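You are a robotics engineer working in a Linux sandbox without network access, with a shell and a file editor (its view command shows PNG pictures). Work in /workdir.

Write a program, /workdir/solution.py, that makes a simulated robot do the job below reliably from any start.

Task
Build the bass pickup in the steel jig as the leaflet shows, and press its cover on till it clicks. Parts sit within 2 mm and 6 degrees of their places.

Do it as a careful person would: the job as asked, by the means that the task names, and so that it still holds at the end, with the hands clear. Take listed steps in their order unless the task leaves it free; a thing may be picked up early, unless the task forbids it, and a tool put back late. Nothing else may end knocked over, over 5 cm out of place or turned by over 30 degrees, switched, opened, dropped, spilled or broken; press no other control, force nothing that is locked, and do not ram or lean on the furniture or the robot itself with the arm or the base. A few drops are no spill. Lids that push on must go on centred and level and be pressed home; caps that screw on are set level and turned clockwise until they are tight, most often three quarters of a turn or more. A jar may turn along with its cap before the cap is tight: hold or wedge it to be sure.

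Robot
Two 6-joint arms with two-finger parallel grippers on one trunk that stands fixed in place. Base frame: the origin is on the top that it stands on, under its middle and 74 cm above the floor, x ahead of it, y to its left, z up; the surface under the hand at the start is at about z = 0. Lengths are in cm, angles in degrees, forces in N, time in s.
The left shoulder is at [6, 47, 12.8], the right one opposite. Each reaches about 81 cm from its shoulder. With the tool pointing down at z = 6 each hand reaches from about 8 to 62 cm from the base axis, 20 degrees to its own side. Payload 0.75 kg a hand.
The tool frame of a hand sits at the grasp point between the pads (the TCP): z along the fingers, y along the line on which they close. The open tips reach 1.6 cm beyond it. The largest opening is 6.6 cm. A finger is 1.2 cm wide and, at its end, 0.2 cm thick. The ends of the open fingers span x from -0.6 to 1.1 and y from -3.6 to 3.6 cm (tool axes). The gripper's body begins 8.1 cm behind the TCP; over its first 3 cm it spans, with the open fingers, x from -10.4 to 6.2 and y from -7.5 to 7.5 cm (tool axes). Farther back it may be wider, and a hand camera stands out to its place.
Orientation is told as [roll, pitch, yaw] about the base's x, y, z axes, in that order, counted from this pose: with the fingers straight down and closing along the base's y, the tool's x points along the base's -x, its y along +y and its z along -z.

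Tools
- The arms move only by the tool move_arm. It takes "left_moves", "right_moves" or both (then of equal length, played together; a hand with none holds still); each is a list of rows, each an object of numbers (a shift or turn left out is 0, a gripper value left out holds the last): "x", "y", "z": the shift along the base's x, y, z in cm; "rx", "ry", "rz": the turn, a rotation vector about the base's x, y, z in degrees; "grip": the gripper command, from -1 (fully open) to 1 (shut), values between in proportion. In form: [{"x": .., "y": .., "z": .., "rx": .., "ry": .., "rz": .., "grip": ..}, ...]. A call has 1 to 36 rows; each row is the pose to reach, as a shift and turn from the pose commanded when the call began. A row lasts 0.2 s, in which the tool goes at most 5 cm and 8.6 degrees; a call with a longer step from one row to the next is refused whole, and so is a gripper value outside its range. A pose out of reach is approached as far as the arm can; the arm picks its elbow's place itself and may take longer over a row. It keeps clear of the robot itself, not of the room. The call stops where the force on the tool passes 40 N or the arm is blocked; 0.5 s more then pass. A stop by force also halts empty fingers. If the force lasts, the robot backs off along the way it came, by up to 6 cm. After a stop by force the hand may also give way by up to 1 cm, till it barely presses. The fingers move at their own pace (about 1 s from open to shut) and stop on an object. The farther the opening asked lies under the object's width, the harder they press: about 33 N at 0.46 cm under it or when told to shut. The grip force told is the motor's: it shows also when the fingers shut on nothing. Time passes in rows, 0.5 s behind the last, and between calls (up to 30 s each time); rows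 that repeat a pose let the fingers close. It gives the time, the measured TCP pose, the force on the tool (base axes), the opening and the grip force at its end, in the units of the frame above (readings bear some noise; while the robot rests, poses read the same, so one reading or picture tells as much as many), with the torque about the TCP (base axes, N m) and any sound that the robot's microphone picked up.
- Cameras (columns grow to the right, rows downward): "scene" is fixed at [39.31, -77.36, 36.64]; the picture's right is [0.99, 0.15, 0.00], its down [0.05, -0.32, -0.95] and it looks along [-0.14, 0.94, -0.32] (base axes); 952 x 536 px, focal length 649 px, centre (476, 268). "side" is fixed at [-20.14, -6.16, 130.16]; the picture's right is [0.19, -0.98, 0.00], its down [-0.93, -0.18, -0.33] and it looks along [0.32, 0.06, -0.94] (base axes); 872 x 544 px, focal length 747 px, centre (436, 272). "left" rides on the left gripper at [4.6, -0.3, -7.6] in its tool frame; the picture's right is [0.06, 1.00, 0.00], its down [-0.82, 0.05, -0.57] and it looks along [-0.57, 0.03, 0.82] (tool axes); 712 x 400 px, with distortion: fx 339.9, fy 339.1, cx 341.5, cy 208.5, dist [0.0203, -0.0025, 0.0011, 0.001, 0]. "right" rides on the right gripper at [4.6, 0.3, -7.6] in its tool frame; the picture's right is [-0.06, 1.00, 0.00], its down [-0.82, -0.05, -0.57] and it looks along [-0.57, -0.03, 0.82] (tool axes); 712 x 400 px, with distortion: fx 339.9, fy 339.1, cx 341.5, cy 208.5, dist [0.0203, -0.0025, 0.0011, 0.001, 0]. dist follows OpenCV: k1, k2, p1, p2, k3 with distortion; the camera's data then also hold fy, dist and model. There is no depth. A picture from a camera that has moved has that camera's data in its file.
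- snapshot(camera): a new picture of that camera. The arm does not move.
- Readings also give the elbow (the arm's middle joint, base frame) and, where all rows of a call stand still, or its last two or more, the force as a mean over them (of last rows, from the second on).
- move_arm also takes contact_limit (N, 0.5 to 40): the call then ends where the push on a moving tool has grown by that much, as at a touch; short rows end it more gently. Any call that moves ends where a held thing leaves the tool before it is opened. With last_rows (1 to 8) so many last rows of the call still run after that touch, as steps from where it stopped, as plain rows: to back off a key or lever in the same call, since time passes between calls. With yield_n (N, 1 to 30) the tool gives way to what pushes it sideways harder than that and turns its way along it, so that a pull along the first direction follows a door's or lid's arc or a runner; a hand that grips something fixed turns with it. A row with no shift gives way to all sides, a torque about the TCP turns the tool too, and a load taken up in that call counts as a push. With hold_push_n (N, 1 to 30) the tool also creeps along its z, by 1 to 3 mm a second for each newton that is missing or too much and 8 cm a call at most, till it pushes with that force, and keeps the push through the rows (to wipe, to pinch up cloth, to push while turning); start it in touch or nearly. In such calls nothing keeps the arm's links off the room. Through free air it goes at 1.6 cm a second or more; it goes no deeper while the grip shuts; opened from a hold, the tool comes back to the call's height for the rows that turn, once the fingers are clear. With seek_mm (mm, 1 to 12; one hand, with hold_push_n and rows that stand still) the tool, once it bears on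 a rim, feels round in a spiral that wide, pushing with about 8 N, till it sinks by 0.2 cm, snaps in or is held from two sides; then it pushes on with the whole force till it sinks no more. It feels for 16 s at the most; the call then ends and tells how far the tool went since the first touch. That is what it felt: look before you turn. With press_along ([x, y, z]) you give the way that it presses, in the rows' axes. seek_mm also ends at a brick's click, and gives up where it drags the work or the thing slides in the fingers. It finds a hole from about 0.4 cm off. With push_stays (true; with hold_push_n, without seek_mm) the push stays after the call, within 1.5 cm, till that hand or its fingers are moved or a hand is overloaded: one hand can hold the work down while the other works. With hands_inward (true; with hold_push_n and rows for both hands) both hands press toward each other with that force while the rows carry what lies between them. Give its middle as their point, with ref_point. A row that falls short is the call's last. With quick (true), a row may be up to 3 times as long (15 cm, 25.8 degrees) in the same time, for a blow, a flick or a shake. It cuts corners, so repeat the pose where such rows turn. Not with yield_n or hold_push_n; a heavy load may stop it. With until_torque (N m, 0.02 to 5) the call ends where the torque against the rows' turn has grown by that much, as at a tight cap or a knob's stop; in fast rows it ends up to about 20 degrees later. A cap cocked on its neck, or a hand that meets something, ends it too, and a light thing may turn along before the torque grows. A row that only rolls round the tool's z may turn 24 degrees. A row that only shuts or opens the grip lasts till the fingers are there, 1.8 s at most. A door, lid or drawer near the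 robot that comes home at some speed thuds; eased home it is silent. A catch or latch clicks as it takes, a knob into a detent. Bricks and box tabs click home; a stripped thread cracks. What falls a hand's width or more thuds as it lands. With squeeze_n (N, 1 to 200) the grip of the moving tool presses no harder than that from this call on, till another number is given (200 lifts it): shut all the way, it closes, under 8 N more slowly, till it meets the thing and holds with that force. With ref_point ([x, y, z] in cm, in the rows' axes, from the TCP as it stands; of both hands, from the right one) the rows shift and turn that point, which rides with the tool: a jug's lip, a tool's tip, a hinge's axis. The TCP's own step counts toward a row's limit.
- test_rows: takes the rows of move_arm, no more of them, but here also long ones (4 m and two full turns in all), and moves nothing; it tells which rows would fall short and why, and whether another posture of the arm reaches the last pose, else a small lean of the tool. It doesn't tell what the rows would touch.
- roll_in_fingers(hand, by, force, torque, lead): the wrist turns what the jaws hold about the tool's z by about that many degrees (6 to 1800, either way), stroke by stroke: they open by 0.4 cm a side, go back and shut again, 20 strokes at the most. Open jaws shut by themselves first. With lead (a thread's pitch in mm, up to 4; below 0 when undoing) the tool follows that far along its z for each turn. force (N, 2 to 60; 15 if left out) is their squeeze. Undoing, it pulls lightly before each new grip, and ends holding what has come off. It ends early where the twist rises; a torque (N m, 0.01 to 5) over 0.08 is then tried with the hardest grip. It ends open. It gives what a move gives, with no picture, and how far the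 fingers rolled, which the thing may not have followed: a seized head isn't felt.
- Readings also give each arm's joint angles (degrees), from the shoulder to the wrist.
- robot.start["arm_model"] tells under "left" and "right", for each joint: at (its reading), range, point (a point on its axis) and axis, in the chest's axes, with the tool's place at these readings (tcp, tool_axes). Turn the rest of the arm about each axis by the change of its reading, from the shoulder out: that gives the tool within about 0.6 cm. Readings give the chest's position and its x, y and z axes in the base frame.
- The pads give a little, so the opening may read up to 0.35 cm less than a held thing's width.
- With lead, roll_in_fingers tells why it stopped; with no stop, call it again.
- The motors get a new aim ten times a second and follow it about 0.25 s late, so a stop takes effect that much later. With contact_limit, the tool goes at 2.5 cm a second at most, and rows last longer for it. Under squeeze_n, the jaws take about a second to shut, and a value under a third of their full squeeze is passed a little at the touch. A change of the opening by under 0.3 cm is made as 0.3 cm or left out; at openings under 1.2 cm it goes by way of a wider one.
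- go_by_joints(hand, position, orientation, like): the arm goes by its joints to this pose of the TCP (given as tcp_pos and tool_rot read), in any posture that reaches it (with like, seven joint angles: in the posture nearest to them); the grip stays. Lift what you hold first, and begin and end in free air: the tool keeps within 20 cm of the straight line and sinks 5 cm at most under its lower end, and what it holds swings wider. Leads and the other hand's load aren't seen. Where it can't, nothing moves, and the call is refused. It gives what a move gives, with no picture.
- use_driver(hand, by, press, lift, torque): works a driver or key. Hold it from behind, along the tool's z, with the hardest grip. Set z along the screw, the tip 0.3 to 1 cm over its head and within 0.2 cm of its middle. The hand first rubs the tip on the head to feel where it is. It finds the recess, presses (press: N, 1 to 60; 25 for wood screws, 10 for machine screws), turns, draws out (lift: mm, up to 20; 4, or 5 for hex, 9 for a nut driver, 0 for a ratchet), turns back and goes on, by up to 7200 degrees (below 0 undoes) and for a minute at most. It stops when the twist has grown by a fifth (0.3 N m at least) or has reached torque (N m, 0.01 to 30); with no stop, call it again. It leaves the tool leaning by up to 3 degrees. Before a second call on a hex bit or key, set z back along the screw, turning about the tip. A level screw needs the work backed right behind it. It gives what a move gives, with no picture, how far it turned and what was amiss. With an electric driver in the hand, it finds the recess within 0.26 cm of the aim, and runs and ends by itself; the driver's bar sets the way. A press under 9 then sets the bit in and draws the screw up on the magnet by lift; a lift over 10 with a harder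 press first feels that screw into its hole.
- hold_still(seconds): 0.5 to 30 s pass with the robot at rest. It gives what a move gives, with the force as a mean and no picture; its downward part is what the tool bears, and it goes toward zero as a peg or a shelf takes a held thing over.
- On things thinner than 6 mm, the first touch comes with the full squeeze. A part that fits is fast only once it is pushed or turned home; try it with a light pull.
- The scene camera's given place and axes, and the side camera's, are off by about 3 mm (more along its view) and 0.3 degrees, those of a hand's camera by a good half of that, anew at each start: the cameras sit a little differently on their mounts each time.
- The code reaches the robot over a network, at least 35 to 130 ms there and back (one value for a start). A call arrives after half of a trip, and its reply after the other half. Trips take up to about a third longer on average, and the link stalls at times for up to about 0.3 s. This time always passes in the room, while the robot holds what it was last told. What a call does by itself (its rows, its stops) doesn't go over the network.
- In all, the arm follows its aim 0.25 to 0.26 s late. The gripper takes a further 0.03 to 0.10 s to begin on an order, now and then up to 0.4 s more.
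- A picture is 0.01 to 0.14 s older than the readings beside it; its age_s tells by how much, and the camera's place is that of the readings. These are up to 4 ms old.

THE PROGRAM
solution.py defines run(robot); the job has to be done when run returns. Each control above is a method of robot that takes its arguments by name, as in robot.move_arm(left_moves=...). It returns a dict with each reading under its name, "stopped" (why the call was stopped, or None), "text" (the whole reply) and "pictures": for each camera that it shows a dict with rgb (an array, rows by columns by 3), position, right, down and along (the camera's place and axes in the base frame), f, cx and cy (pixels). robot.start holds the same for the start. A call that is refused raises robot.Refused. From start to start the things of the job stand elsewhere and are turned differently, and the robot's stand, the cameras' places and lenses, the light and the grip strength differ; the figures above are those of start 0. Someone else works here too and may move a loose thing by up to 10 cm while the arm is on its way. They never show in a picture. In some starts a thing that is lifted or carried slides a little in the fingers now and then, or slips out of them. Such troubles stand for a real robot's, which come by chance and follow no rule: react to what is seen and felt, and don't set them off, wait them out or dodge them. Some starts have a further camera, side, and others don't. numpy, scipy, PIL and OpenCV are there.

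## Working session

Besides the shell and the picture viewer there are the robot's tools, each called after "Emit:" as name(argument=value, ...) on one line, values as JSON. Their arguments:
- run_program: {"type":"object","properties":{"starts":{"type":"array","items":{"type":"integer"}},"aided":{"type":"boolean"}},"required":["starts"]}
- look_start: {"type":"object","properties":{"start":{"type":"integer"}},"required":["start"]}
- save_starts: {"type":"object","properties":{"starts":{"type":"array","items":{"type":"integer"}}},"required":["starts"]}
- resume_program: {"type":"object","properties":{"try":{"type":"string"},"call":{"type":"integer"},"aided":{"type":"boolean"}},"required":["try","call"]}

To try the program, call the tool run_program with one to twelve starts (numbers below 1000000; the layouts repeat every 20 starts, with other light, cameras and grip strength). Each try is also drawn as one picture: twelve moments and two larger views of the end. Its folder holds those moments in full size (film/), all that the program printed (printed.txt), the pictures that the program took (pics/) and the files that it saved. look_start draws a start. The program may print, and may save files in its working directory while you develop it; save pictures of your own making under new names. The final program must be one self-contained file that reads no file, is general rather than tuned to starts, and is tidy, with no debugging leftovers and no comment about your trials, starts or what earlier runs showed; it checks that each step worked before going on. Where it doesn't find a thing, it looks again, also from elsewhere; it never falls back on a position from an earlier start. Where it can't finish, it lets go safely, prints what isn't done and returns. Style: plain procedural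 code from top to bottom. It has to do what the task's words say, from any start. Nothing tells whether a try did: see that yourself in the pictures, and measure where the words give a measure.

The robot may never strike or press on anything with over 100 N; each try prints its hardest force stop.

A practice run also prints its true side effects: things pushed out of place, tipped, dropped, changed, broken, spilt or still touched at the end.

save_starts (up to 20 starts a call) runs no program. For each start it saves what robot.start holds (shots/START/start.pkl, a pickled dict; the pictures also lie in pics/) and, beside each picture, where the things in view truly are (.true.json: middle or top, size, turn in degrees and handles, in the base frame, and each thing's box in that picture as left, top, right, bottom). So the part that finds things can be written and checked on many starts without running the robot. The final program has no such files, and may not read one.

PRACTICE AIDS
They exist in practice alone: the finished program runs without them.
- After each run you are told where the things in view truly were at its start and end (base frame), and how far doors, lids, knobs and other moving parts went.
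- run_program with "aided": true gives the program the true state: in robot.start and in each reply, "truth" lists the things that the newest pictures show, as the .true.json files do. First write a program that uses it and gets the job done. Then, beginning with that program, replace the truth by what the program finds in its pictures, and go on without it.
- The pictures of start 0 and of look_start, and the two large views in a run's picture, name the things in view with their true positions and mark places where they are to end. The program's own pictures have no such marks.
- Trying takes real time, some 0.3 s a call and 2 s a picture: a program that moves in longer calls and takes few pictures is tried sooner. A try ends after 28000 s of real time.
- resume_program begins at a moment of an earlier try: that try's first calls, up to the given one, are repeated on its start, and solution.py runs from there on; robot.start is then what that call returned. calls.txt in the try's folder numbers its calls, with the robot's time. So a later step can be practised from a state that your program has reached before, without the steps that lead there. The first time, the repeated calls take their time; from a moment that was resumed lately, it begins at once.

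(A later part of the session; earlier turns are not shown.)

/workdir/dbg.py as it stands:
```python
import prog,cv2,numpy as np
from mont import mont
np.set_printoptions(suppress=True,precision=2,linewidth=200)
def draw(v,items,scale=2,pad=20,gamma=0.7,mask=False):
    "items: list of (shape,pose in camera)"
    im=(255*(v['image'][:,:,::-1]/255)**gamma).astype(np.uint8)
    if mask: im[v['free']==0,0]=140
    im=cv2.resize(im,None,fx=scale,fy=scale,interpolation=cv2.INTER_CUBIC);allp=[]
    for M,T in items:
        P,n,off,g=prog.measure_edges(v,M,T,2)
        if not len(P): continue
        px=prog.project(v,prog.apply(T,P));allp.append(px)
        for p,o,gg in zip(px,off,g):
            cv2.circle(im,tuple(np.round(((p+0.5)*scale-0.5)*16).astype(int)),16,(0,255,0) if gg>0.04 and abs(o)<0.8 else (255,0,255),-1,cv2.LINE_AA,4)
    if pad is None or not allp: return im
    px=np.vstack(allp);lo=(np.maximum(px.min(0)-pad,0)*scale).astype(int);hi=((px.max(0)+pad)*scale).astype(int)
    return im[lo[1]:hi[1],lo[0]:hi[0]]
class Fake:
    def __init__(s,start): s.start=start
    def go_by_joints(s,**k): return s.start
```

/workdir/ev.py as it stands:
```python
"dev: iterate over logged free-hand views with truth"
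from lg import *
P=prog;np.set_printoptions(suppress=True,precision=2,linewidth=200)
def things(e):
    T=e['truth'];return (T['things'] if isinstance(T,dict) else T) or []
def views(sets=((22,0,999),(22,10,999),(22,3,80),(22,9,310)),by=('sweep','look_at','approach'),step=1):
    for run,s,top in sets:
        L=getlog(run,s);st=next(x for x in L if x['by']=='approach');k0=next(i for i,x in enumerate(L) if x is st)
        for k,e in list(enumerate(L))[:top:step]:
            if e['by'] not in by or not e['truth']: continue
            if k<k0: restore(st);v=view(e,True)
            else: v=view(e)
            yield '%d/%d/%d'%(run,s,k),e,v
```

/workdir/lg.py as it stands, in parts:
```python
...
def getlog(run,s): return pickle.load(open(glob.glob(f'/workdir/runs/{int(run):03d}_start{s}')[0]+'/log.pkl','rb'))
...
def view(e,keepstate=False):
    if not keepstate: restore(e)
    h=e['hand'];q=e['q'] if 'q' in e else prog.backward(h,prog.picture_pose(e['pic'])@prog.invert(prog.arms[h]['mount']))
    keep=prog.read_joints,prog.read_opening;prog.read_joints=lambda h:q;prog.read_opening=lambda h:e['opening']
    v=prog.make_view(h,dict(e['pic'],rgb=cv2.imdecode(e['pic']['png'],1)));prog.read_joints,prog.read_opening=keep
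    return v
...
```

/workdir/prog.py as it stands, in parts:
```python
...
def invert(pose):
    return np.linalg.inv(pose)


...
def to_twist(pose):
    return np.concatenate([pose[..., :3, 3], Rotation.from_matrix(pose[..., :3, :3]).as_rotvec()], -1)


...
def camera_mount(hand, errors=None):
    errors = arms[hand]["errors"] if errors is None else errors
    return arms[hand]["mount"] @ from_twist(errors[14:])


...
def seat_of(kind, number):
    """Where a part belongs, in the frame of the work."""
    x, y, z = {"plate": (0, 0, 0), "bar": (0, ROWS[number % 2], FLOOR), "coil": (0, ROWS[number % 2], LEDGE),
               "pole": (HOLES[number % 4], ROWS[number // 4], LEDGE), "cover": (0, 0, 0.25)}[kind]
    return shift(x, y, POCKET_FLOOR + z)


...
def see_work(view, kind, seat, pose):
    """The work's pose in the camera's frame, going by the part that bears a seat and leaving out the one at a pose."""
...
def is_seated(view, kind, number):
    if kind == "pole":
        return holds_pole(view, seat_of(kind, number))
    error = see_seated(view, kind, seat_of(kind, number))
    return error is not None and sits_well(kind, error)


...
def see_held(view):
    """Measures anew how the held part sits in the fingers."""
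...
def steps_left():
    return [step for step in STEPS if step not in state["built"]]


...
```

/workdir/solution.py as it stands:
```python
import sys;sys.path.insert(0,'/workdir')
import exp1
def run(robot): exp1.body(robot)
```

```bash
cd /workdir && cat > t24.py <<'EOF'
from ev import *
import time
L=getlog(22,10);t0=time.time();n=0
for k,e in enumerate(L):
    if e['by'] not in('take_aim','inspect') or k%3 and e['by']!='inspect': continue
    v=view(e);S=P.state;step=P.steps_left()[0];seat=P.seat_of(*step);old={f[0]:f for f in e['fits']}
    if 'work' not in old: continue
    off=S['offset'].copy();t=time.time()
    if e['by']=='take_aim':
        if step[0]!='pole': P.see_held(v)
        w=P.see_work(v,step[0],seat,P.invert(S['held'][2]@P.camera_mount(e['hand'])))
        d=P.to_twist(P.invert(old['work'][2]@off@seat)@w@seat)
        print(k,step,'d mm',d[:3]*10,'doff',(S['offset']-off)[:2,3]*10,'%.2fs'%(time.time()-t))
    else: print(k,step,'seated',[P.is_seated(v,step[0],n) for n in range(P.NEEDED[step[0]])],'%.2fs'%(time.time()-t))
EOF
python3 t24.py | head -70; printf "import sys;sys.path.insert(0,'/workdir')\nimport harness\ndef run(robot): harness.go(robot)\n" > solution.py
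```

```text
30 ('plate', 0) d mm [0. 0. 0.] doff [0. 0.] 0.37s
33 ('plate', 0) d mm [ 1.06  0.01 -0.26] doff [0. 0.] 0.38s
36 ('plate', 0) d mm [-0.01  0.25  0.26] doff [0. 0.] 0.37s
39 ('plate', 0) d mm [-0. -0. -0.] doff [0. 0.] 0.37s
42 ('plate', 0) d mm [ 0.  0. -0.] doff [0. 0.] 0.36s
43 ('plate', 0) seated [np.True_] 0.35s
48 ('bar', 0) d mm [-0.04  0.    0.02] doff [-0.12  0.01] 0.45s
51 ('bar', 0) seated [np.True_, np.False_] 0.73s
57 ('bar', 1) d mm [ 0.08 -0.02  0.01] doff [ 0.02 -0.05] 0.46s
60 ('bar', 1) d mm [ 0.04 -0.04  0.01] doff [ 0.02 -0.01] 0.46s
63 ('bar', 1) seated [np.True_, np.True_] 0.80s
66 ('coil', 0) d mm [-1.48 -0.05 -0.03] doff [-0.13 -0.09] 0.49s
69 ('coil', 0) d mm [0.09 0.08 0.  ] doff [-0.22 -0.07] 0.49s
72 ('coil', 0) d mm [-0.46 -0.33  1.3 ] doff [0. 0.] 0.51s
73 ('coil', 0) seated [np.True_, False] 0.83s
78 ('coil', 1) d mm [ 0.  0. -0.] doff [-0.04  0.02] 0.51s
80 ('coil', 1) seated [np.True_, np.True_] 0.93s
87 ('pole', 0) d mm [-0.44  0.17  0.  ] doff [-0.02  0.06] 0.48s
88 ('pole', 0) seated [True, False, False, None, False, False, False, None] 2.79s
93 ('pole', 1) d mm [-0.05 -0.05 -0.  ] doff [-0.04 -0.08] 0.53s
94 ('pole', 1) seated [True, True, False, False, False, False, False, False] 3.26s
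99 ('pole', 2) d mm [-0.08 -0.03  0.06] doff [-0.04 -0.07] 0.57s
101 ('pole', 2) seated [True, True, True, False, False, False, False, False] 3.49s
105 ('pole', 3) d mm [ 0.08 -0.16  0.04] doff [ 0.02 -0.1 ] 0.56s
107 ('pole', 3) seated [True, True, True, True, False, False, False, False] 3.72s
111 ('pole', 4) d mm [-0.    0.01  0.  ] doff [-0.01 -0.01] 0.61s
114 ('pole', 4) d mm [-0.07  0.04 -0.01] doff [ 0.02 -0.03] 0.58s
117 ('pole', 4) d mm [-0.02  0.03  0.02] doff [0.07 0.03] 0.65s
120 ('pole', 4) d mm [0.05 0.19 0.  ] doff [0.11 0.01] 0.65s
123 ('pole', 4) d mm [ 0.02  0.07 -0.04] doff [0.14 0.03] 0.63s
126 ('pole', 4) d mm [0.04 0.02 0.03] doff [0.06 0.03] 0.63s
129 ('pole', 4) d mm [0.03 0.12 0.01] doff [0.18 0.03] 0.62s
132 ('pole', 4) d mm [0.11 0.26 0.01] doff [0.32 0.04] 0.62s
135 ('pole', 4) d mm [0.09 0.09 0.02] doff [0.23 0.02] 0.60s
141 ('pole', 4) d mm [0.05 0.06 0.04] doff [0.11 0.01] 0.56s
142 ('pole', 4) seated [True, True, True, None, True, False, False, None] 3.66s
147 ('pole', 5) d mm [ 0. -0.  0.] doff [ 0.05 -0.04] 0.64s
150 ('pole', 5) seated [True, True, True, True, True, True, False, False] 3.95s
177 ('pole', 6) d mm [0.3  0.13 0.02] doff [-0.01  0.04] 0.65s
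180 ('pole', 6) d mm [-0.06  0.06  0.01] doff [-0.47 -0.04] 0.63s
183 ('pole', 6) seated [None, True, True, True, None, True, True, False] 4.23s
186 ('pole', 6) d mm [-0. -0. -0.] doff [-0. -0.] 0.67s
189 ('pole', 6) d mm [0.21 0.01 0.01] doff [0.03 0.1 ] 0.67s
192 ('pole', 6) d mm [ 0.01 -0.01  0.  ] doff [-0.46  0.01] 0.60s
195 ('pole', 6) d mm [ 0. -0.  0.] doff [-0.39  0.05] 0.66s
198 ('pole', 6) d mm [0. 0. 0.] doff [-0.4   0.03] 0.66s
200 ('pole', 6) seated [None, True, True, True, None, True, True, False] 4.24s
207 ('pole', 7) d mm [0.05 0.41 0.  ] doff [-0.07 -0.02] 0.65s
209 ('pole', 7) seated [True, True, True, True, True, True, True, True] 4.76s
213 ('cover', 0) d mm [ 0.  0. -0.] doff [0. 0.] 0.66s
215 ('cover', 0) seated [np.True_] 0.65s
```

Emit:
run_program(starts=[3,9,1,7], aided=true)

```text
start 3: the program ran to its end; ended at 1006 s after 545 calls; force stops 0; side effects: none; picture: runs/026_start3/film.png
truly, at the start (base frame, cm): base plate middle [32.5, 32.3, 1.7], turned 58.0 degrees; ferrite bar middle [12.2, 23.5, 2.0], turned -90.0 degrees; wound coil middle [20.2, 23.5, 1.6], turned -90.0 degrees; ferrite bar middle [16.8, 23.5, 2.0], turned -90.0 degrees; wound coil middle [25.0, 23.5, 1.6], turned -90.0 degrees; pole piece middle [25.9, -10.9, 1.8], turned 54.0 degrees; pole piece middle [3.4, -21.8, 0.9], turned -176.0 degrees; pole piece middle [8.8, -18.9, 0.9], turned -172.0 degrees; pole piece middle [2.3, -28.8, 0.9], turned 8.0 degrees; pole piece middle [22.3, -24.7, 1.8], turned -62.0 degrees; pole piece middle [27.9, -7.2, 0.5], turned -1.0 degrees; pole piece middle [11.6, -9.5, 1.8], turned 22.0 degrees; pole piece middle [27.2, -25.1, 1.8], turned -106.0 degrees; pickup cover middle [33.6, -25.6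, 1.8], turned 89.0 degrees; leaflet middle [47.5, 3.0, 13.3], turned -90.0 degrees; pole board middle [23.2, -16.6, 0.7], turned -91.0 degrees
truly, at the end (base frame, cm): base plate middle [20.1, 2.9, 2.6], turned -90.0 degrees; ferrite bar middle [18.9, 3.0, 2.4], turned -90.0 degrees; wound coil middle [21.2, 3.0, 3.5], turned 90.0 degrees; ferrite bar middle [21.2, 2.9, 2.4], turned 90.0 degrees; wound coil middle [18.9, 2.9, 3.5], turned -90.0 degrees; pole piece middle [18.9, 2.0, 3.7], turned 58.0 degrees; pole piece middle [18.9, 5.6, 3.7], turned 91.0 degrees; pole piece middle [21.2, 0.2, 3.7], turned 92.0 degrees; pole piece middle [18.9, 3.8, 3.7], turned -94.0 degrees; pole piece middle [21.2, 2.0, 3.7], turned -151.0 degrees; pole piece middle [21.2, 5.6, 3.7], turned -120.0 degrees; pole piece middle [18.9, 0.2, 3.7], turned 94.0 degrees; pole piece middle [21.2, 3.8, 3.7], turned 162.0 degrees; pickup cover middle [20.1, 2.9, 3.2], turned 90.0 degrees; coil board middle [22.0, 23.5, 0.8], turned -90.0 degrees; pole board middle [23.2, -16.6, 0.7], turned -91.0 degrees
the pole is not where it was
the pole is not where it was
the cover sits badly
The pickup is built and its cover has clicked home.
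end t 1005.7 real 982 built 14 calls 545 pics 164

start 9: the program ran to its end; ended at 873 s after 470 calls; force stops 0; side effects: none; picture: runs/026_start9/film.png
truly, at the start (base frame, cm): base plate middle [32.2, 25.3, 1.8], turned -4.0 degrees; ferrite bar middle [17.2, 18.5, 2.0], turned -90.0 degrees; wound coil middle [21.3, 28.0, 1.1], turned 0.0 degrees; ferrite bar middle [21.8, 18.5, 2.0], turned -90.0 degrees; wound coil middle [18.2, 11.0, 1.6], turned 25.0 degrees; pole piece middle [28.0, -12.9, 0.9], turned 77.0 degrees; pole piece middle [11.3, -20.7, 0.9], turned -59.0 degrees; pole piece middle [10.6, -25.1, 0.9], turned -22.0 degrees; pole piece middle [20.0, -35.1, 0.9], turned 32.0 degrees; pole piece middle [40.3, -14.2, 0.9], turned -160.0 degrees; pole piece middle [29.5, -29.7, 1.8], turned 11.0 degrees; pole piece middle [25.6, -30.2, 1.8], turned -87.0 degrees; pole piece middle [38.6, -28.5, 1.8], turned 141.0 degrees; pickup cover middle [29.9, -20.4, 2.1], turned -70.0 degrees; pole board middle [27.0, -22.5, 0.7], turned -90.0 degrees; leaflet middle [52.5, -2.0, 13.3], turned -90.0 degrees
truly, at the end (base frame, cm): base plate middle [25.0, -2.0, 2.6], turned -90.0 degrees; ferrite bar middle [26.2, -2.0, 2.4], turned 90.0 degrees; wound coil middle [23.9, -2.0, 3.5], turned 90.0 degrees; ferrite bar middle [23.9, -2.0, 2.4], turned -90.0 degrees; wound coil middle [26.2, -2.0, 3.5], turned -90.0 degrees; pole piece middle [24.0, -4.7, 3.7], turned 79.0 degrees; pole piece middle [26.2, -1.1, 3.7], turned -151.0 degrees; pole piece middle [24.0, -2.9, 3.7], turned -124.0 degrees; pole piece middle [24.0, -1.1, 3.7], turned 81.0 degrees; pole piece middle [26.2, 0.7, 3.7], turned 118.0 degrees;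 pole piece middle [24.0, 0.7, 3.7], turned 98.0 degrees; pole piece middle [26.2, -2.9, 3.7], turned 1.0 degrees; pole piece middle [26.2, -4.7, 3.7], turned 145.0 degrees; pickup cover middle [25.0, -2.0, 3.2], turned -90.0 degrees; pole board middle [27.0, -22.5, 0.7], turned -90.0 degrees; coil board middle [27.0, 18.5, 0.8], turned -90.0 degrees
the pole is not where it was
the pole is not where it was
the pole is not where it was
the pole is not where it was
the pole is not where it was
The pickup is built and its cover has clicked home.
end t 873.2 real 804 built 14 calls 470 pics 144

start 1: the program ran to its end; ended at 844 s after 474 calls; force stops 0; side effects: none; picture: runs/026_start1/film.png
truly, at the start (base frame, cm): base plate middle [35.4, 33.1, 1.8], turned 113.0 degrees; ferrite bar middle [17.9, 28.8, 2.0], turned -95.0 degrees; wound coil middle [26.7, 20.9, 1.6], turned 157.0 degrees; ferrite bar middle [22.5, 28.4, 2.0], turned -95.0 degrees; wound coil middle [23.3, 36.8, 1.6], turned -26.0 degrees; pole piece middle [19.9, -8.0, 1.8], turned -95.0 degrees; pole piece middle [11.1, -21.6, 0.9], turned 111.0 degrees; pole piece middle [19.6, -24.3, 0.9], turned -69.0 degrees; pole piece middle [19.4, -10.5, 1.8], turned -78.0 degrees; pole piece middle [27.4, -19.3, 1.8], turned 25.0 degrees; pole piece middle [26.8, -7.2, 1.8], turned 146.0 degrees; pole piece middle [21.8, -20.4, 1.8], turned 143.0 degrees; pole piece middle [36.0, -4.6, 1.8], turned -51.0 degrees; pickup cover middle [38.5, -20.1, 1.9], turned -34.0 degrees; leaflet middle [52.6, 12.9, 13.3], turned -90.0 degrees; coil board middle [27.7, 28.0, 0.8], turned -95.0 degrees
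truly, at the end (base frame, cm): base plate middle [25.0, 8.0, 2.6], turned -90.0 degrees; ferrite bar middle [26.2, 8.0, 2.4], turned -90.0 degrees; wound coil middle [26.2, 8.0, 3.5], turned 90.0 degrees; ferrite bar middle [23.9, 8.0, 2.4], turned -90.0 degrees; wound coil middle [23.9, 8.0, 3.5], turned 90.0 degrees; pole piece middle [23.9, 5.3, 3.7], turned -52.0 degrees; pole piece middle [23.9, 7.1, 3.7], turned 29.0 degrees; pole piece middle [23.9, 8.9, 3.7], turned -148.0 degrees; pole piece middle [21.3, -12.9, 1.8], turned -84.0 degrees; pole piece middle [27.4, -19.3, 1.8], turned 25.0 degrees; pole piece middle [26.8, -7.2, 1.8], turned 146.0 degrees; pole piece middle [23.9, 10.7, 3.7], turned 60.0 degrees; pole piece middle [36.0, -4.6, 1.8], turned -51.0 degrees; pickup cover middle [38.5, -20.1, 1.9], turned -34.0 degrees; steel pickup jig middle [25.0, 8.0, 1.0], turned -90.0 degrees; pole board middle [27.0, -12.5, 0.7], turned -90.0 degrees
the coil sits badly
the coil sits badly
the coil sits badly
the coil sits badly
the coil sits badly
the pole is not where it was
the pole is not where it was
the pole is not where it was
the pole is not where it was
the pole is not where it was
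CAPPED 10
end t 844.3 real 802 built 9 calls 474 pics 154

start 7: the program ran to its end; ended at 1028 s after 554 calls; force stops 0; side effects: none; picture: runs/026_start7/film.png
truly, at the start (base frame, cm): base plate middle [42.5, 21.0, 1.8], turned 104.0 degrees; ferrite bar middle [22.2, 28.5, 2.0], turned -90.0 degrees; wound coil middle [30.2, 28.5, 1.6], turned -90.0 degrees; ferrite bar middle [26.8, 28.5, 2.0], turned -90.0 degrees; wound coil middle [40.7, 36.0, 1.6], turned 39.0 degrees; pole piece middle [28.5, -16.6, 1.8], turned -160.0 degrees; pole piece middle [18.7, -17.8, 0.5], turned -96.0 degrees; pole piece middle [25.7, -11.0, 1.8], turned -103.0 degrees; pole piece middle [14.9, -17.4, 0.9], turned 43.0 degrees; pole piece middle [33.6, -17.2, 1.8], turned -112.0 degrees; pole piece middle [20.3, -8.1, 1.8], turned 19.0 degrees; pole piece middle [37.6, -21.9, 0.5], turned 179.0 degrees; pole piece middle [26.9, -19.7, 1.8], turned -82.0 degrees; pickup cover middle [35.7, -8.7, 2.1], turned -143.0 degrees; steel pickup jig middle [30.0, 8.0, 1.0], turned -90.0 degrees; coil board middle [32.0, 28.5, 0.8], turned -90.0 degrees
truly, at the end (base frame, cm): base plate middle [30.0, 8.0, 2.6], turned 90.0 degrees; ferrite bar middle [31.2, 8.0, 2.4], turned -90.0 degrees; wound coil middle [28.9, 8.0, 3.5], turned -90.0 degrees; ferrite bar middle [28.9, 8.0, 2.4], turned -90.0 degrees; wound coil middle [31.2, 8.0, 3.5], turned -90.0 degrees; pole piece middle [28.9, 8.9, 3.7], turned 114.0 degrees; pole piece middle [31.2, 10.7, 3.7], turned -120.0 degrees; pole piece middle [28.9, 5.3, 3.7], turned -91.0 degrees; pole piece middle [28.9, 7.1, 3.7], turned -51.0 degrees; pole piece middle [31.2, 5.3, 3.7], turned 150.0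 degrees; pole piece middle [28.9, 10.7, 3.7], turned -69.0 degrees; pole piece middle [31.2, 8.9, 3.7], turned 120.0 degrees; pole piece middle [31.2, 7.1, 3.7], turned -180.0 degrees; pickup cover middle [30.0, 8.0, 3.2], turned -90.0 degrees; coil board middle [32.0, 28.5, 0.8], turned -90.0 degrees; pole board middle [32.4, -12.2, 0.7], turned -92.0 degrees
the coil sits badly
the coil sits badly
the fingers missed the pole
the cover sits badly
The pickup is built and its cover has clicked home.
end t 1027.8 real 968 built 14 calls 554 pics 156
```

```bash
cd /workdir && grep -v "settle" runs/026_start1/log.txt | cut -c1-230 | sed -n '1,135p'
```

```text
 124 #64 v23 survey jig [25.4   8.16 91.02] leaflet [ 43.5 -24.2  36. ] [(array([27.74, 28.18]), 86, array([ 8.65, 12.6 ])), (array([ 27.75, -12.  ]), 90, array([ 8.62, 12.62]))] [7, 4] co[ 39.5 -19.7   2.2]0.95 pl[35.4 33.5  1.4]
 124 #64 v23 PART plate 0
 143 #66 v24   again 0.09 plate [35.37 33.47  1.36] sh 0.89/177 | est-true [-0.   0.4 -0.1] tilt 1/0
 146 #68 v25   again 0.08 plate [35.35 33.46  1.43] sh 0.97/177 | est-true [-0.1  0.4  0. ] tilt 1/0
 154 #72 v25  picked left w 4.52 pinch [-4.02  0.    0.68] axis [ 0.  0. -1.] q [ 21.   1. 130.  -1.  47. -46.]
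 165 #76 v26    held mm [ 0.  -0.2  0.7] deg [ 0.1  0.3 -0.5] sh 0.93/168 pinch [-4.03 -0.01  0.58] w 4.52
 165 #76 v26   aim side 0.16 h 1.31 work [ 0.2 -0.   0.5] off [0. 0.] sh 0.90/61 | est-true [0.4 0.2 0.1] tilt 0/1 F [0.1, -0.3, -1.5]
 168 #78 v27    held mm [-0. -0.  0.] deg [ 0.  0. -0.] sh 0.92/168 pinch [-4.03 -0.01  0.58] w 4.52
 168 #78 v27   aim side 0.05 h 0.47 work [ 0.3 -0.1  0.9] off [0. 0.] sh 0.86/71 | est-true [0.4 0.2 0.1] tilt 0/1 F [2.8, -5.7, 0.8]
 168 #78 v27    lift 0.00
 170 #80 v28    held mm [ 0.1 -0.  -0.1] deg [-0.  -0.1 -0. ] sh 0.92/169 pinch [-4.03 -0.01  0.59] w 4.52
 170 #80 v28   aim side 0.09 h 0.09 work [ 0.4 -0.   0.6] off [0. 0.] sh 0.98/58 | est-true [0.4 0.3 0.1] tilt 0/0 F [-2.3, 6.7, -0.1]
 172 #82 v29    held mm [-0.  0. -0.] deg [-0. -0.  0.] sh 0.84/168 pinch [-4.03 -0.02  0.59] w 4.52
 172 #82 v29   aim side 0.01 h 0.15 work [ 1.3 -0.   0.3] off [0. 0.] sh 0.98/60 | est-true [0.4 0.2 0.1] tilt 0/0 F [-1.4, 3.7, -2.2]
 172 #82 v29   lowered True
 178 #86 v30  seated plate mm [ 0.7 -0.  -0.3] deg [ 0.1 -0.6 -0.1] sh 1.00/74 | est-true [0.4 0.2 0. ] tilt 1/0
 178 #86 v30 PART bar 0
 182 #88 v31   again 0.10 bar [22.5  28.57  1.93] sh 0.87/54 | est-true [-0.   0.2 -0.1] tilt 0/0
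 186 #90 v32   again 0.06 bar [22.49 28.58  1.99] sh 0.87/54 | est-true [-0.   0.2 -0. ] tilt 0/0
 193 #94 v32  picked left w 1.08 pinch [ 0.03 -0.    0.37] axis [ 0. -0. -1.] q [ 49.  -7. 139.  -2.  47. 134.]
 198 #96 v33    held mm [0.1 0.  0.8] deg [-0.  -0.1 -0.3] sh 0.97/38 pinch [ 0.02 -0.    0.29] w 1.08
 198 #96 v33   aim side 0.09 h 1.61 work [ 0.3 -0.1  0.2] off [0.5 0. ] sh 0.88/91 | est-true [0.3 0.2 0. ] tilt 0/0 F [0.6, -2.4, -0.3]
 203 #100 v34    held mm [-0.1 -0.   0.1] deg [0.  0.  0.2] sh 1.00/38 pinch [0.03 0.   0.28] w 1.08
 203 #100 v34   aim side 0.13 h 0.81 work [0.4 0.  0.3] off [0.5 0. ] sh 0.89/82 | est-true [0.4 0.2 0.1] tilt 0/0 F [1.2, -1.6, 0.9]
 206 #103 v35    held mm [ 0.   0.  -0.1] deg [-0.3 -0.3 -0.3] sh 1.00/38 pinch [ 0.02 -0.    0.29] w 1.08
 206 #103 v35   aim side 0.18 h 0.59 work [0.3 0.  0.8] off [0.4 0. ] sh 0.94/89 | est-true [0.4 0.2 0.1] tilt 1/0 F [2.1, -5.9, 1.0]
 209 #106 v36    held mm [-0.1 -0.   0.2] deg [0.1 0.4 0.1] sh 1.00/38 pinch [ 0.03 -0.    0.27] w 1.08
 209 #106 v36   aim side 0.08 h 0.78 work [ 0.3 -0.1  0.7] off [0.4 0. ] sh 0.88/85 | est-true [0.4 0.1 0.1] tilt 1/1 F [-1.9, 3.6, -1.8]
 209 #106 v36    lift 0.24
 212 #108 v37    held mm [ 0. -0.  0.] deg [ 0.1 -0.1  0.2] sh 1.00/37 pinch [ 0.03 -0.    0.27] w 1.08
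 212 #108 v37   aim side 0.16 h 0.44 work [ 0.5 -0.1  1. ] off [0.3 0.1] sh 0.88/84 | est-true [0.4 0.1 0.2] tilt 0/0 F [-1.0, 0.9, 0.3]
 214 #110 v38    held mm [-0.1 -0.   0.1] deg [0.1 0.3 0.1] sh 1.00/38 pinch [0.03 0.   0.26] w 1.08
 214 #110 v38   aim side 0.15 h 0.46 work [ 0.5 -0.1  1. ] off [ 0.3 -0. ] sh 0.90/83 | est-true [0.4 0.1 0.2] tilt 0/0 F [-2.3, 5.2, -2.5]
 216 #112 v39    held mm [ 0.1  0.  -0.3] deg [-0.2 -0.4 -0.1] sh 1.00/37 pinch [ 0.02 -0.    0.29] w 1.08
 216 #112 v39   aim side 0.10 h 0.45 work [ 0.6 -0.1  1. ] off [ 0.2 -0. ] sh 0.91/80 | est-true [0.4 0.2 0.1] tilt 0/0 F [-2.8, 5.8, -1.8]
 216 #112 v39   lowered True
 222 #116 v40  seated bar mm [-0.5 -0.3 -0.2] deg [-0.  -0.6  0.1] sh 0.96/192 | est-true [ 0.4  0.1 -0. ] tilt 1/0
 222 #116 v40 PART bar 1
 232 #120 v41   again 0.04 bar [17.92 28.91  1.99] sh 0.88/50 | est-true [ 0.   0.1 -0. ] tilt 0/0
 236 #122 v42   again 0.05 bar [17.93 28.9   2.04] sh 0.89/54 | est-true [0.  0.1 0. ] tilt 0/0
 244 #126 v42  picked left w 1.08 pinch [0.06 0.   0.44] axis [-0.  0. -1.] q [ 59. -12. 144.  -1.  47. -37.]
 249 #128 v43    held mm [-0.4 -0.   0.6] deg [0.  0.7 0.1] sh 0.98/40 pinch [0.1  0.   0.37] w 1.08
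 249 #128 v43   aim side 0.16 h 1.57 work [ 0.1 -0.2  1. ] off [ 0.3 -0. ] sh 0.83/121 | est-true [0.4 0.3 0.1] tilt 1/0 F [0.9, -0.8, 0.6]
 254 #132 v44    held mm [ 0.2  0.1 -0.4] deg [-0.2 -0.6 -0. ] sh 0.97/39 pinch [ 0.09 -0.01  0.42] w 1.08
 254 #132 v44   aim side 0.12 h 0.76 work [ 0.3 -0.1  1. ] off [ 0.2 -0. ] sh 0.88/120 | est-true [0.4 0.2 0.1] tilt 1/0 F [-3.7, 7.4, -2.5]
 257 #135 v45    held mm [-0.1 -0.   0.1] deg [ 0.2  0.2 -0.1] sh 0.97/39 pinch [ 0.09 -0.    0.4 ] w 1.08
 257 #135 v45   aim side 0.07 h 0.81 work [0.3 0.  1. ] off [ 0.2 -0. ] sh 0.89/76 | est-true [0.4 0.2 0.1] tilt 0/1 F [-2.1, 5.2, -1.7]
 257 #135 v45    lift 0.12
 260 #137 v46    held mm [0.  0.  0.1] deg [-0.  -0.2  0. ] sh 1.00/40 pinch [ 0.1  -0.01  0.4 ] w 1.08
 260 #137 v46   aim side 0.07 h 0.25 work [ 0.2 -0.1  0.8] off [ 0.2 -0.1] sh 0.87/114 | est-true [0.4 0.3 0.1] tilt 0/1 F [0.6, -0.3, -0.2]
 260 #137 v46   lowered True
 267 #141 v47  seated bar mm [0.2 0.2 0.1] deg [-0.1  0.4  0.6] sh 0.89/230 | est-true [0.4 0.2 0. ] tilt 0/0
 267 #141 v47 PART coil 0
 273 #143 v48   again 0.04 coil [23.23 36.92  1.65] sh 0.86/132 | est-true [-0.1  0.1  0. ] tilt 2/0
 277 #145 v49   again 0.06 coil [23.2  36.95  1.68] sh 0.85/125 | est-true [-0.1  0.1  0.1] tilt 5/0
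 286 #150 v49  picked left w 2.15 pinch [-1.08 -0.    0.93] axis [-0.14 -0.   -0.99] q [ 27. -12. 144.   4.  54.  -3.]
 294 #153 v50    held mm [0.1 0.5 0.5] deg [2.6 0.3 0.1] sh 0.91/114 pinch [-1.09 -0.01  0.88] w 2.15
 294 #153 v50   aim side 0.55 h 1.49 work [-0.3 -0.3  0.4] off [-0.6  0.1] sh 0.84/85 | est-true [0.4 0.1 0.2] tilt 3/5 F [-1.1, 0.5, -1.4]
 299 #157 v51    held mm [-0.   0.2  0.1] deg [ 1.   0.1 -0. ] sh 0.85/114 pinch [-1.09 -0.01  0.87] w 2.15
 299 #157 v51   aim side 0.11 h 1.06 work [ 0.7 -0.2  0.2] off [-0.6  0.1] sh 0.86/83 | est-true [0.4 0.1 0.1] tilt 1/2 F [-2.8, 6.6, -3.6]
 303 #160 v52    held mm [-0.1  0.1  0.1] deg [ 0.4  0.  -0. ] sh 0.86/114 pinch [-1.09 -0.02  0.86] w 2.15
 303 #160 v52   aim side 0.19 h 1.09 work [-0.1 -0.2  0.4] off [-1.2  0.1] sh 0.89/73 | est-true [0.4 0.2 0.2] tilt 0/1 F [1.6, -3.7, 1.7]
 306 #163 v53    held mm [ 0.1  0.1 -0.2] deg [ 0.4 -0.1  0. ] sh 0.92/114 pinch [-1.1  -0.02  0.88] w 2.15
 306 #163 v53   aim side 0.21 h 1.08 work [ 0.8 -0.4  0.2] off [-0.6  0.1] sh 0.89/85 | est-true [0.5 0.2 0.1] tilt 0/1 F [-2.3, 3.5, -1.5]
 306 #163 v53    lift 0.00
 309 #165 v54    held mm [ 0.2 -0.   0.2] deg [-0.5 -0.9  0.1] sh 0.84/114 pinch [-1.1  -0.02  0.87] w 2.15
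 309 #165 v54   aim side 0.41 h 0.82 work [ 0.3 -0.1  0.4] off [-0.6  0.1] sh 0.96/81 | est-true [0.4 0.2 0.2] tilt 1/1 F [2.7, -6.6, 10.9]
 312 #166 v54   lowered False
 312 #167 v55    held mm [ 0. -0. -0.] deg [-0.2 -0.  -0. ] sh 0.87/114 pinch [-1.1  -0.02  0.87] w 2.15
 312 #167 v55   aim side 0.51 h 1.58 work [ 0.2 -0.2  0.4] off [-0.6  0.1] sh 0.93/70 | est-true [0.4 0.1 0.2] tilt 1/1 F [-3.4, 8.1, -2.1]
 315 #170 v56    held mm [-0. -0.  0.] deg [-0.1  0.1  0. ] sh 0.92/114 pinch [-1.1  -0.01  0.87] w 2.15
 315 #170 v56   aim side 0.02 h 1.13 work [ 0.4 -0.3  0.1] off [-0.5  0. ] sh 0.92/78 | est-true [0.4 0.2 0.2] tilt 0/1 F [1.4, -4.6, -0.2]
 315 #170 v56    lift 0.00
 319 #172 v57    held mm [-0.   0.   0.1] deg [ 0.2  0.1 -0. ] sh 0.82/114 pinch [-1.1  -0.02  0.86] w 2.15
 319 #172 v57   aim side 0.05 h 0.20 work [ 0.7 -0.   0.2] off [-0.6  0.1] sh 0.93/84 | est-true [0.3 0.1 0.2] tilt 1/1 F [-0.7, 1.2, -0.3]
 321 #173 v57   lowered True
 327 #177 v58  seated coil mm [-1.3 -0.2  3.3] deg [-0.1  1.7 -0.5] sh 0.84/124 | est-true [ 0.3 -0.   0.3] tilt 2/0
 327 #177 v58 TROUBLE in inspect the coil sits badly
 327 #177 v58 PART coil 0
 331 #179 v59   again 0.08 coil [24.29  8.03  3.74] sh 0.93/125 | est-true [0.4 0.  0.2] tilt 3/0
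 335 #181 v60   again 0.06 coil [24.25  8.02  3.78] sh 0.87/124 | est-true [0.3 0.  0.3] tilt 3/0
 343 #185 v60  picked left w 2.15 pinch [-1.03 -0.    1.  ] axis [-0. -0. -1.] q [ 65.  21.  94.   2.  63. 154.]
 346 #187 v61    held mm [ 1.  -0.1 -1.2] deg [-0.5 -1.4 -0. ] sh 0.91/120 pinch [-1.1  -0.    1.15] w 2.15
 346 #187 v61   aim side 0.13 h 1.75 work [ 0.3 -0.2  0.3] off [-0.5 -0.1] sh 0.87/77 | est-true [0.3 0.1 0.2] tilt 1/2 F [0.8, -0.9, -1.0]
 350 #190 v62    held mm [ 0.  -0.1  0. ] deg [-0.4 -0.   0. ] sh 0.94/119 pinch [-1.1  -0.    1.15] w 2.15
 350 #190 v62   aim side 0.06 h 1.14 work [ 0.6 -0.1  0.3] off [-0.5 -0.1] sh 0.92/85 | est-true [0.4 0.1 0.2] tilt 0/0 F [-1.5, 2.0, 0.3]
 350 #190 v62    lift 0.00
 353 #192 v63    held mm [-0.1  0.   0. ] deg [ 0.1  0.2 -0. ] sh 0.93/119 pinch [-1.1  -0.    1.14] w 2.15
 353 #192 v63   aim side 0.06 h 0.15 work [ 0.4 -0.2  0.4] off [-0.6 -0.1] sh 0.90/78 | est-true [0.4 0.2 0.1] tilt 0/0 F [2.0, -5.1, 1.3]
 353 #192 v63   lowered True
 360 #196 v64  seated coil mm [ 1.9 -0.3  2. ] deg [0.6 0.4 0.2] sh 0.93/117 | est-true [0.4 0.2 0.1] tilt 1/0
 360 #196 v64 TROUBLE in inspect the coil sits badly
 360 #196 v64 PART coil 0
 363 #198 v65   again 0.04 coil [24.27  8.15  3.66] sh 0.96/122 | est-true [0.4 0.2 0.2] tilt 2/0
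 367 #200 v66   again 0.01 coil [24.27  8.16  3.65] sh 0.93/117 | est-true [0.4 0.2 0.1] tilt 2/0
 375 #204 v66  picked left w 2.15 pinch [-0.97  0.    0.85] axis [ 0.  0. -1.] q [ 67.  21.  96.  -3.  61. 158.]
 378 #206 v67    held mm [ 0.1  0.2 -0.1] deg [ 0.9 -0.3 -0. ] sh 0.93/114 pinch [-0.98 -0.01  0.87] w 2.15
 378 #206 v67   aim side 0.23 h 1.76 work [0.  0.2 0.3] off [-1.5  0.1] sh 0.89/87 | est-true [0.3 0.1 0.2] tilt 1/2 F [-0.4, 0.1, -0.8]
 382 #209 v68    held mm [-0.   0.1  0.1] deg [0.3 0.1 0. ] sh 0.96/114 pinch [-0.98 -0.01  0.86] w 2.15
 382 #209 v68   aim side 0.05 h 1.10 work [0.4 0.  0.1] off [-1.6  0.2] sh 0.82/81 | est-true [0.4 0.2 0.2] tilt 0/0 F [1.1, -2.5, -0.5]
 382 #209 v68    lift 0.00
 385 #211 v69    held mm [ 0.1 -0.   0.1] deg [-0.2 -0.3  0. ] sh 0.94/114 pinch [-0.98 -0.01  0.86] w 2.15
 385 #211 v69   aim side 0.36 h 0.85 work [ 1.2 -0.2  0.2] off [-1.5  0.2] sh 0.89/74 | est-true [0.4 0.1 0.2] tilt 1/0 F [1.0, -3.1, 8.6]
 388 #212 v69   lowered False
 388 #213 v70    held mm [ 0.  0. -0.] deg [ 0.2 -0.  -0. ] sh 0.93/114 pinch [-0.98 -0.01  0.86] w 2.15
 388 #213 v70   aim side 0.30 h 1.36 work [ 1.  -0.2  0. ] off [-1.5  0.2] sh 0.90/77 | est-true [0.4 0.1 0.2] tilt 1/0 F [-2.8, 7.8, -3.3]
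 390 #215 v71    held mm [0. 0. 0.] deg [0. 0. 0.] sh 0.94/114 pinch [-0.98 -0.01  0.86] w 2.15
 390 #215 v71   aim side 0.12 h 1.05 work [-0.3 -0.2  0.2] off [-1.7  0.2] sh 0.88/82 | est-true [0.4 0.1 0.2] tilt 0/0 F [-1.4, 3.6, -2.9]
 393 #217 v72    held mm [ 0.  0. -0.] deg [ 0.2 -0.  -0. ] sh 0.94/113 pinch [-0.98 -0.01  0.86] w 2.15
 393 #217 v72   aim side 0.17 h 1.16 work [ 0.9 -0.3  0.3] off [-1.1  0.2] sh 0.85/79 | est-true [0.4 0.1 0.1] tilt 0/0 F [-4.4, 8.8, -3.0]
 396 #220 v73    held mm [ 0. -0. -0.] deg [-0. -0. -0.] sh 0.95/113 pinch [-0.98 -0.01  0.87] w 2.15
 396 #220 v73   aim side 0.21 h 1.09 work [-0.7 -0.3  0.1] off [-1.2  0.2] sh 0.91/85 | est-true [0.4 0.1 0.2] tilt 1/1 F [1.7, -4.8, 1.3]
 396 #220 v73    lift 0.00
 399 #222 v74    held mm [ 0. -0. -0.] deg [-0.1 -0.  -0. ] sh 0.93/114 pinch [-0.98 -0.01  0.87] w 2.15
 399 #222 v74   aim side 0.10 h 0.22 work [ 0.6 -0.5  0.2] off [-1.1  0.1] sh 0.95/80 | est-true [0.4 0.1 0.2] tilt 1/1 F [0.2, 1.3, -1.0]
 401 #223 v74   lowered True
 408 #227 v75  seated coil mm [ 1.3 -0.3  1.8] deg [-0.2  0.5 -0.2] sh 0.79/197 | est-true [0.4 0.1 0.1] tilt 1/0
 408 #227 v75 TROUBLE in inspect the coil sits badly
 408 #227 v75 PART coil 0
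 411 #229 v76   again 0.10 coil [24.27  8.05  3.72] sh 0.87/113 | est-true [0.4 0.1 0.2] tilt 1/0
 415 #231 v77   again 0.07 coil [24.31  8.07  3.66] sh 0.94/114 | est-true [0.4 0.1 0.2] tilt 2/0
 423 #235 v77  picked left w 2.15 pinch [-0.96  0.    0.9 ] axis [-0.  0. -1.] q [ 67.  21.  96.  -3.  61. 157.]
 426 #237 v78    held mm [ 0.3  0.3 -0.4] deg [ 1.4 -0.3  0. ] sh 0.92/113 pinch [-0.98 -0.01  0.94] w 2.15
 426 #237 v78   aim side 0.37 h 1.71 work [-0.8  0.1  0.2] off [-1.7 -0.1] sh 0.94/91 | est-true [0.4 0.1 0.2] tilt 2/2 F [-1.0, 2.2, -0.8]
 430 #240 v79    held mm [-0.   0.   0.1] deg [ 0.1  0.1 -0. ] sh 0.96/113 pinch [-0.97 -0.01  0.94] w 2.15
 430 #240 v79   aim side 0.28 h 1.09 work [1.4 0.1 0.1] off [-1.  -0.2] sh 0.90/79 | est-true [0.4 0.2 0.1] tilt 0/1 F [1.2, 1.5, -0.2]
 434 #243 v80    held mm [ 0.  0. -0.] deg [ 0.1  0.  -0. ] sh 0.95/113 pinch [-0.98 -0.01  0.94] w 2.15
 434 #243 v80   aim side 0.18 h 1.07 work [-0.3 -0.2 -0. ] off [-1.4 -0.1] sh 0.99/86 | est-true [0.4 0.1 0.1] tilt 0/1 F [0.5, -1.0, -0.2]
 437 #246 v81    held mm [-0. -0.  0.] deg [ 0.  0. -0.] sh 0.94/113 pinch [-0.97 -0.01  0.93] w 2.15
 437 #246 v81   aim side 0.05 h 1.07 work [ 0.1 -0.3  0.1] off [-1.5 -0.1] sh 0.96/75 | est-true [0.4 0.1 0.1] tilt 0/0 F [-0.9, 3.4, -0.9]
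 437 #246 v81    lift 0.00
 440 #248 v82    held mm [-0.1  0.  -0. ] deg [ 0.   0.5 -0.1] sh 0.95/113 pinch [-0.97 -0.01  0.93] w 2.15
 440 #248 v82   aim side 0.16 h 0.14 work [-0.5 -0.1  0.6] off [-1.7 -0.1] sh 0.94/84 | est-true [0.4 0.1 0.2] tilt 0/0 F [-1.3, 2.9, 0.1]
 440 #248 v82   lowered True
 446 #252 v83  seated coil mm [-1.5  0.   2.1] deg [0.5 0.5 0. ] sh 0.93/118 | est-true [ 0.4 -0.   0.2] tilt 1/0
```

```bash
cd /workdir && python3 lg.py 26 1 2:150:0:550:300 58 64 52 53
```

```text
(no output)
```

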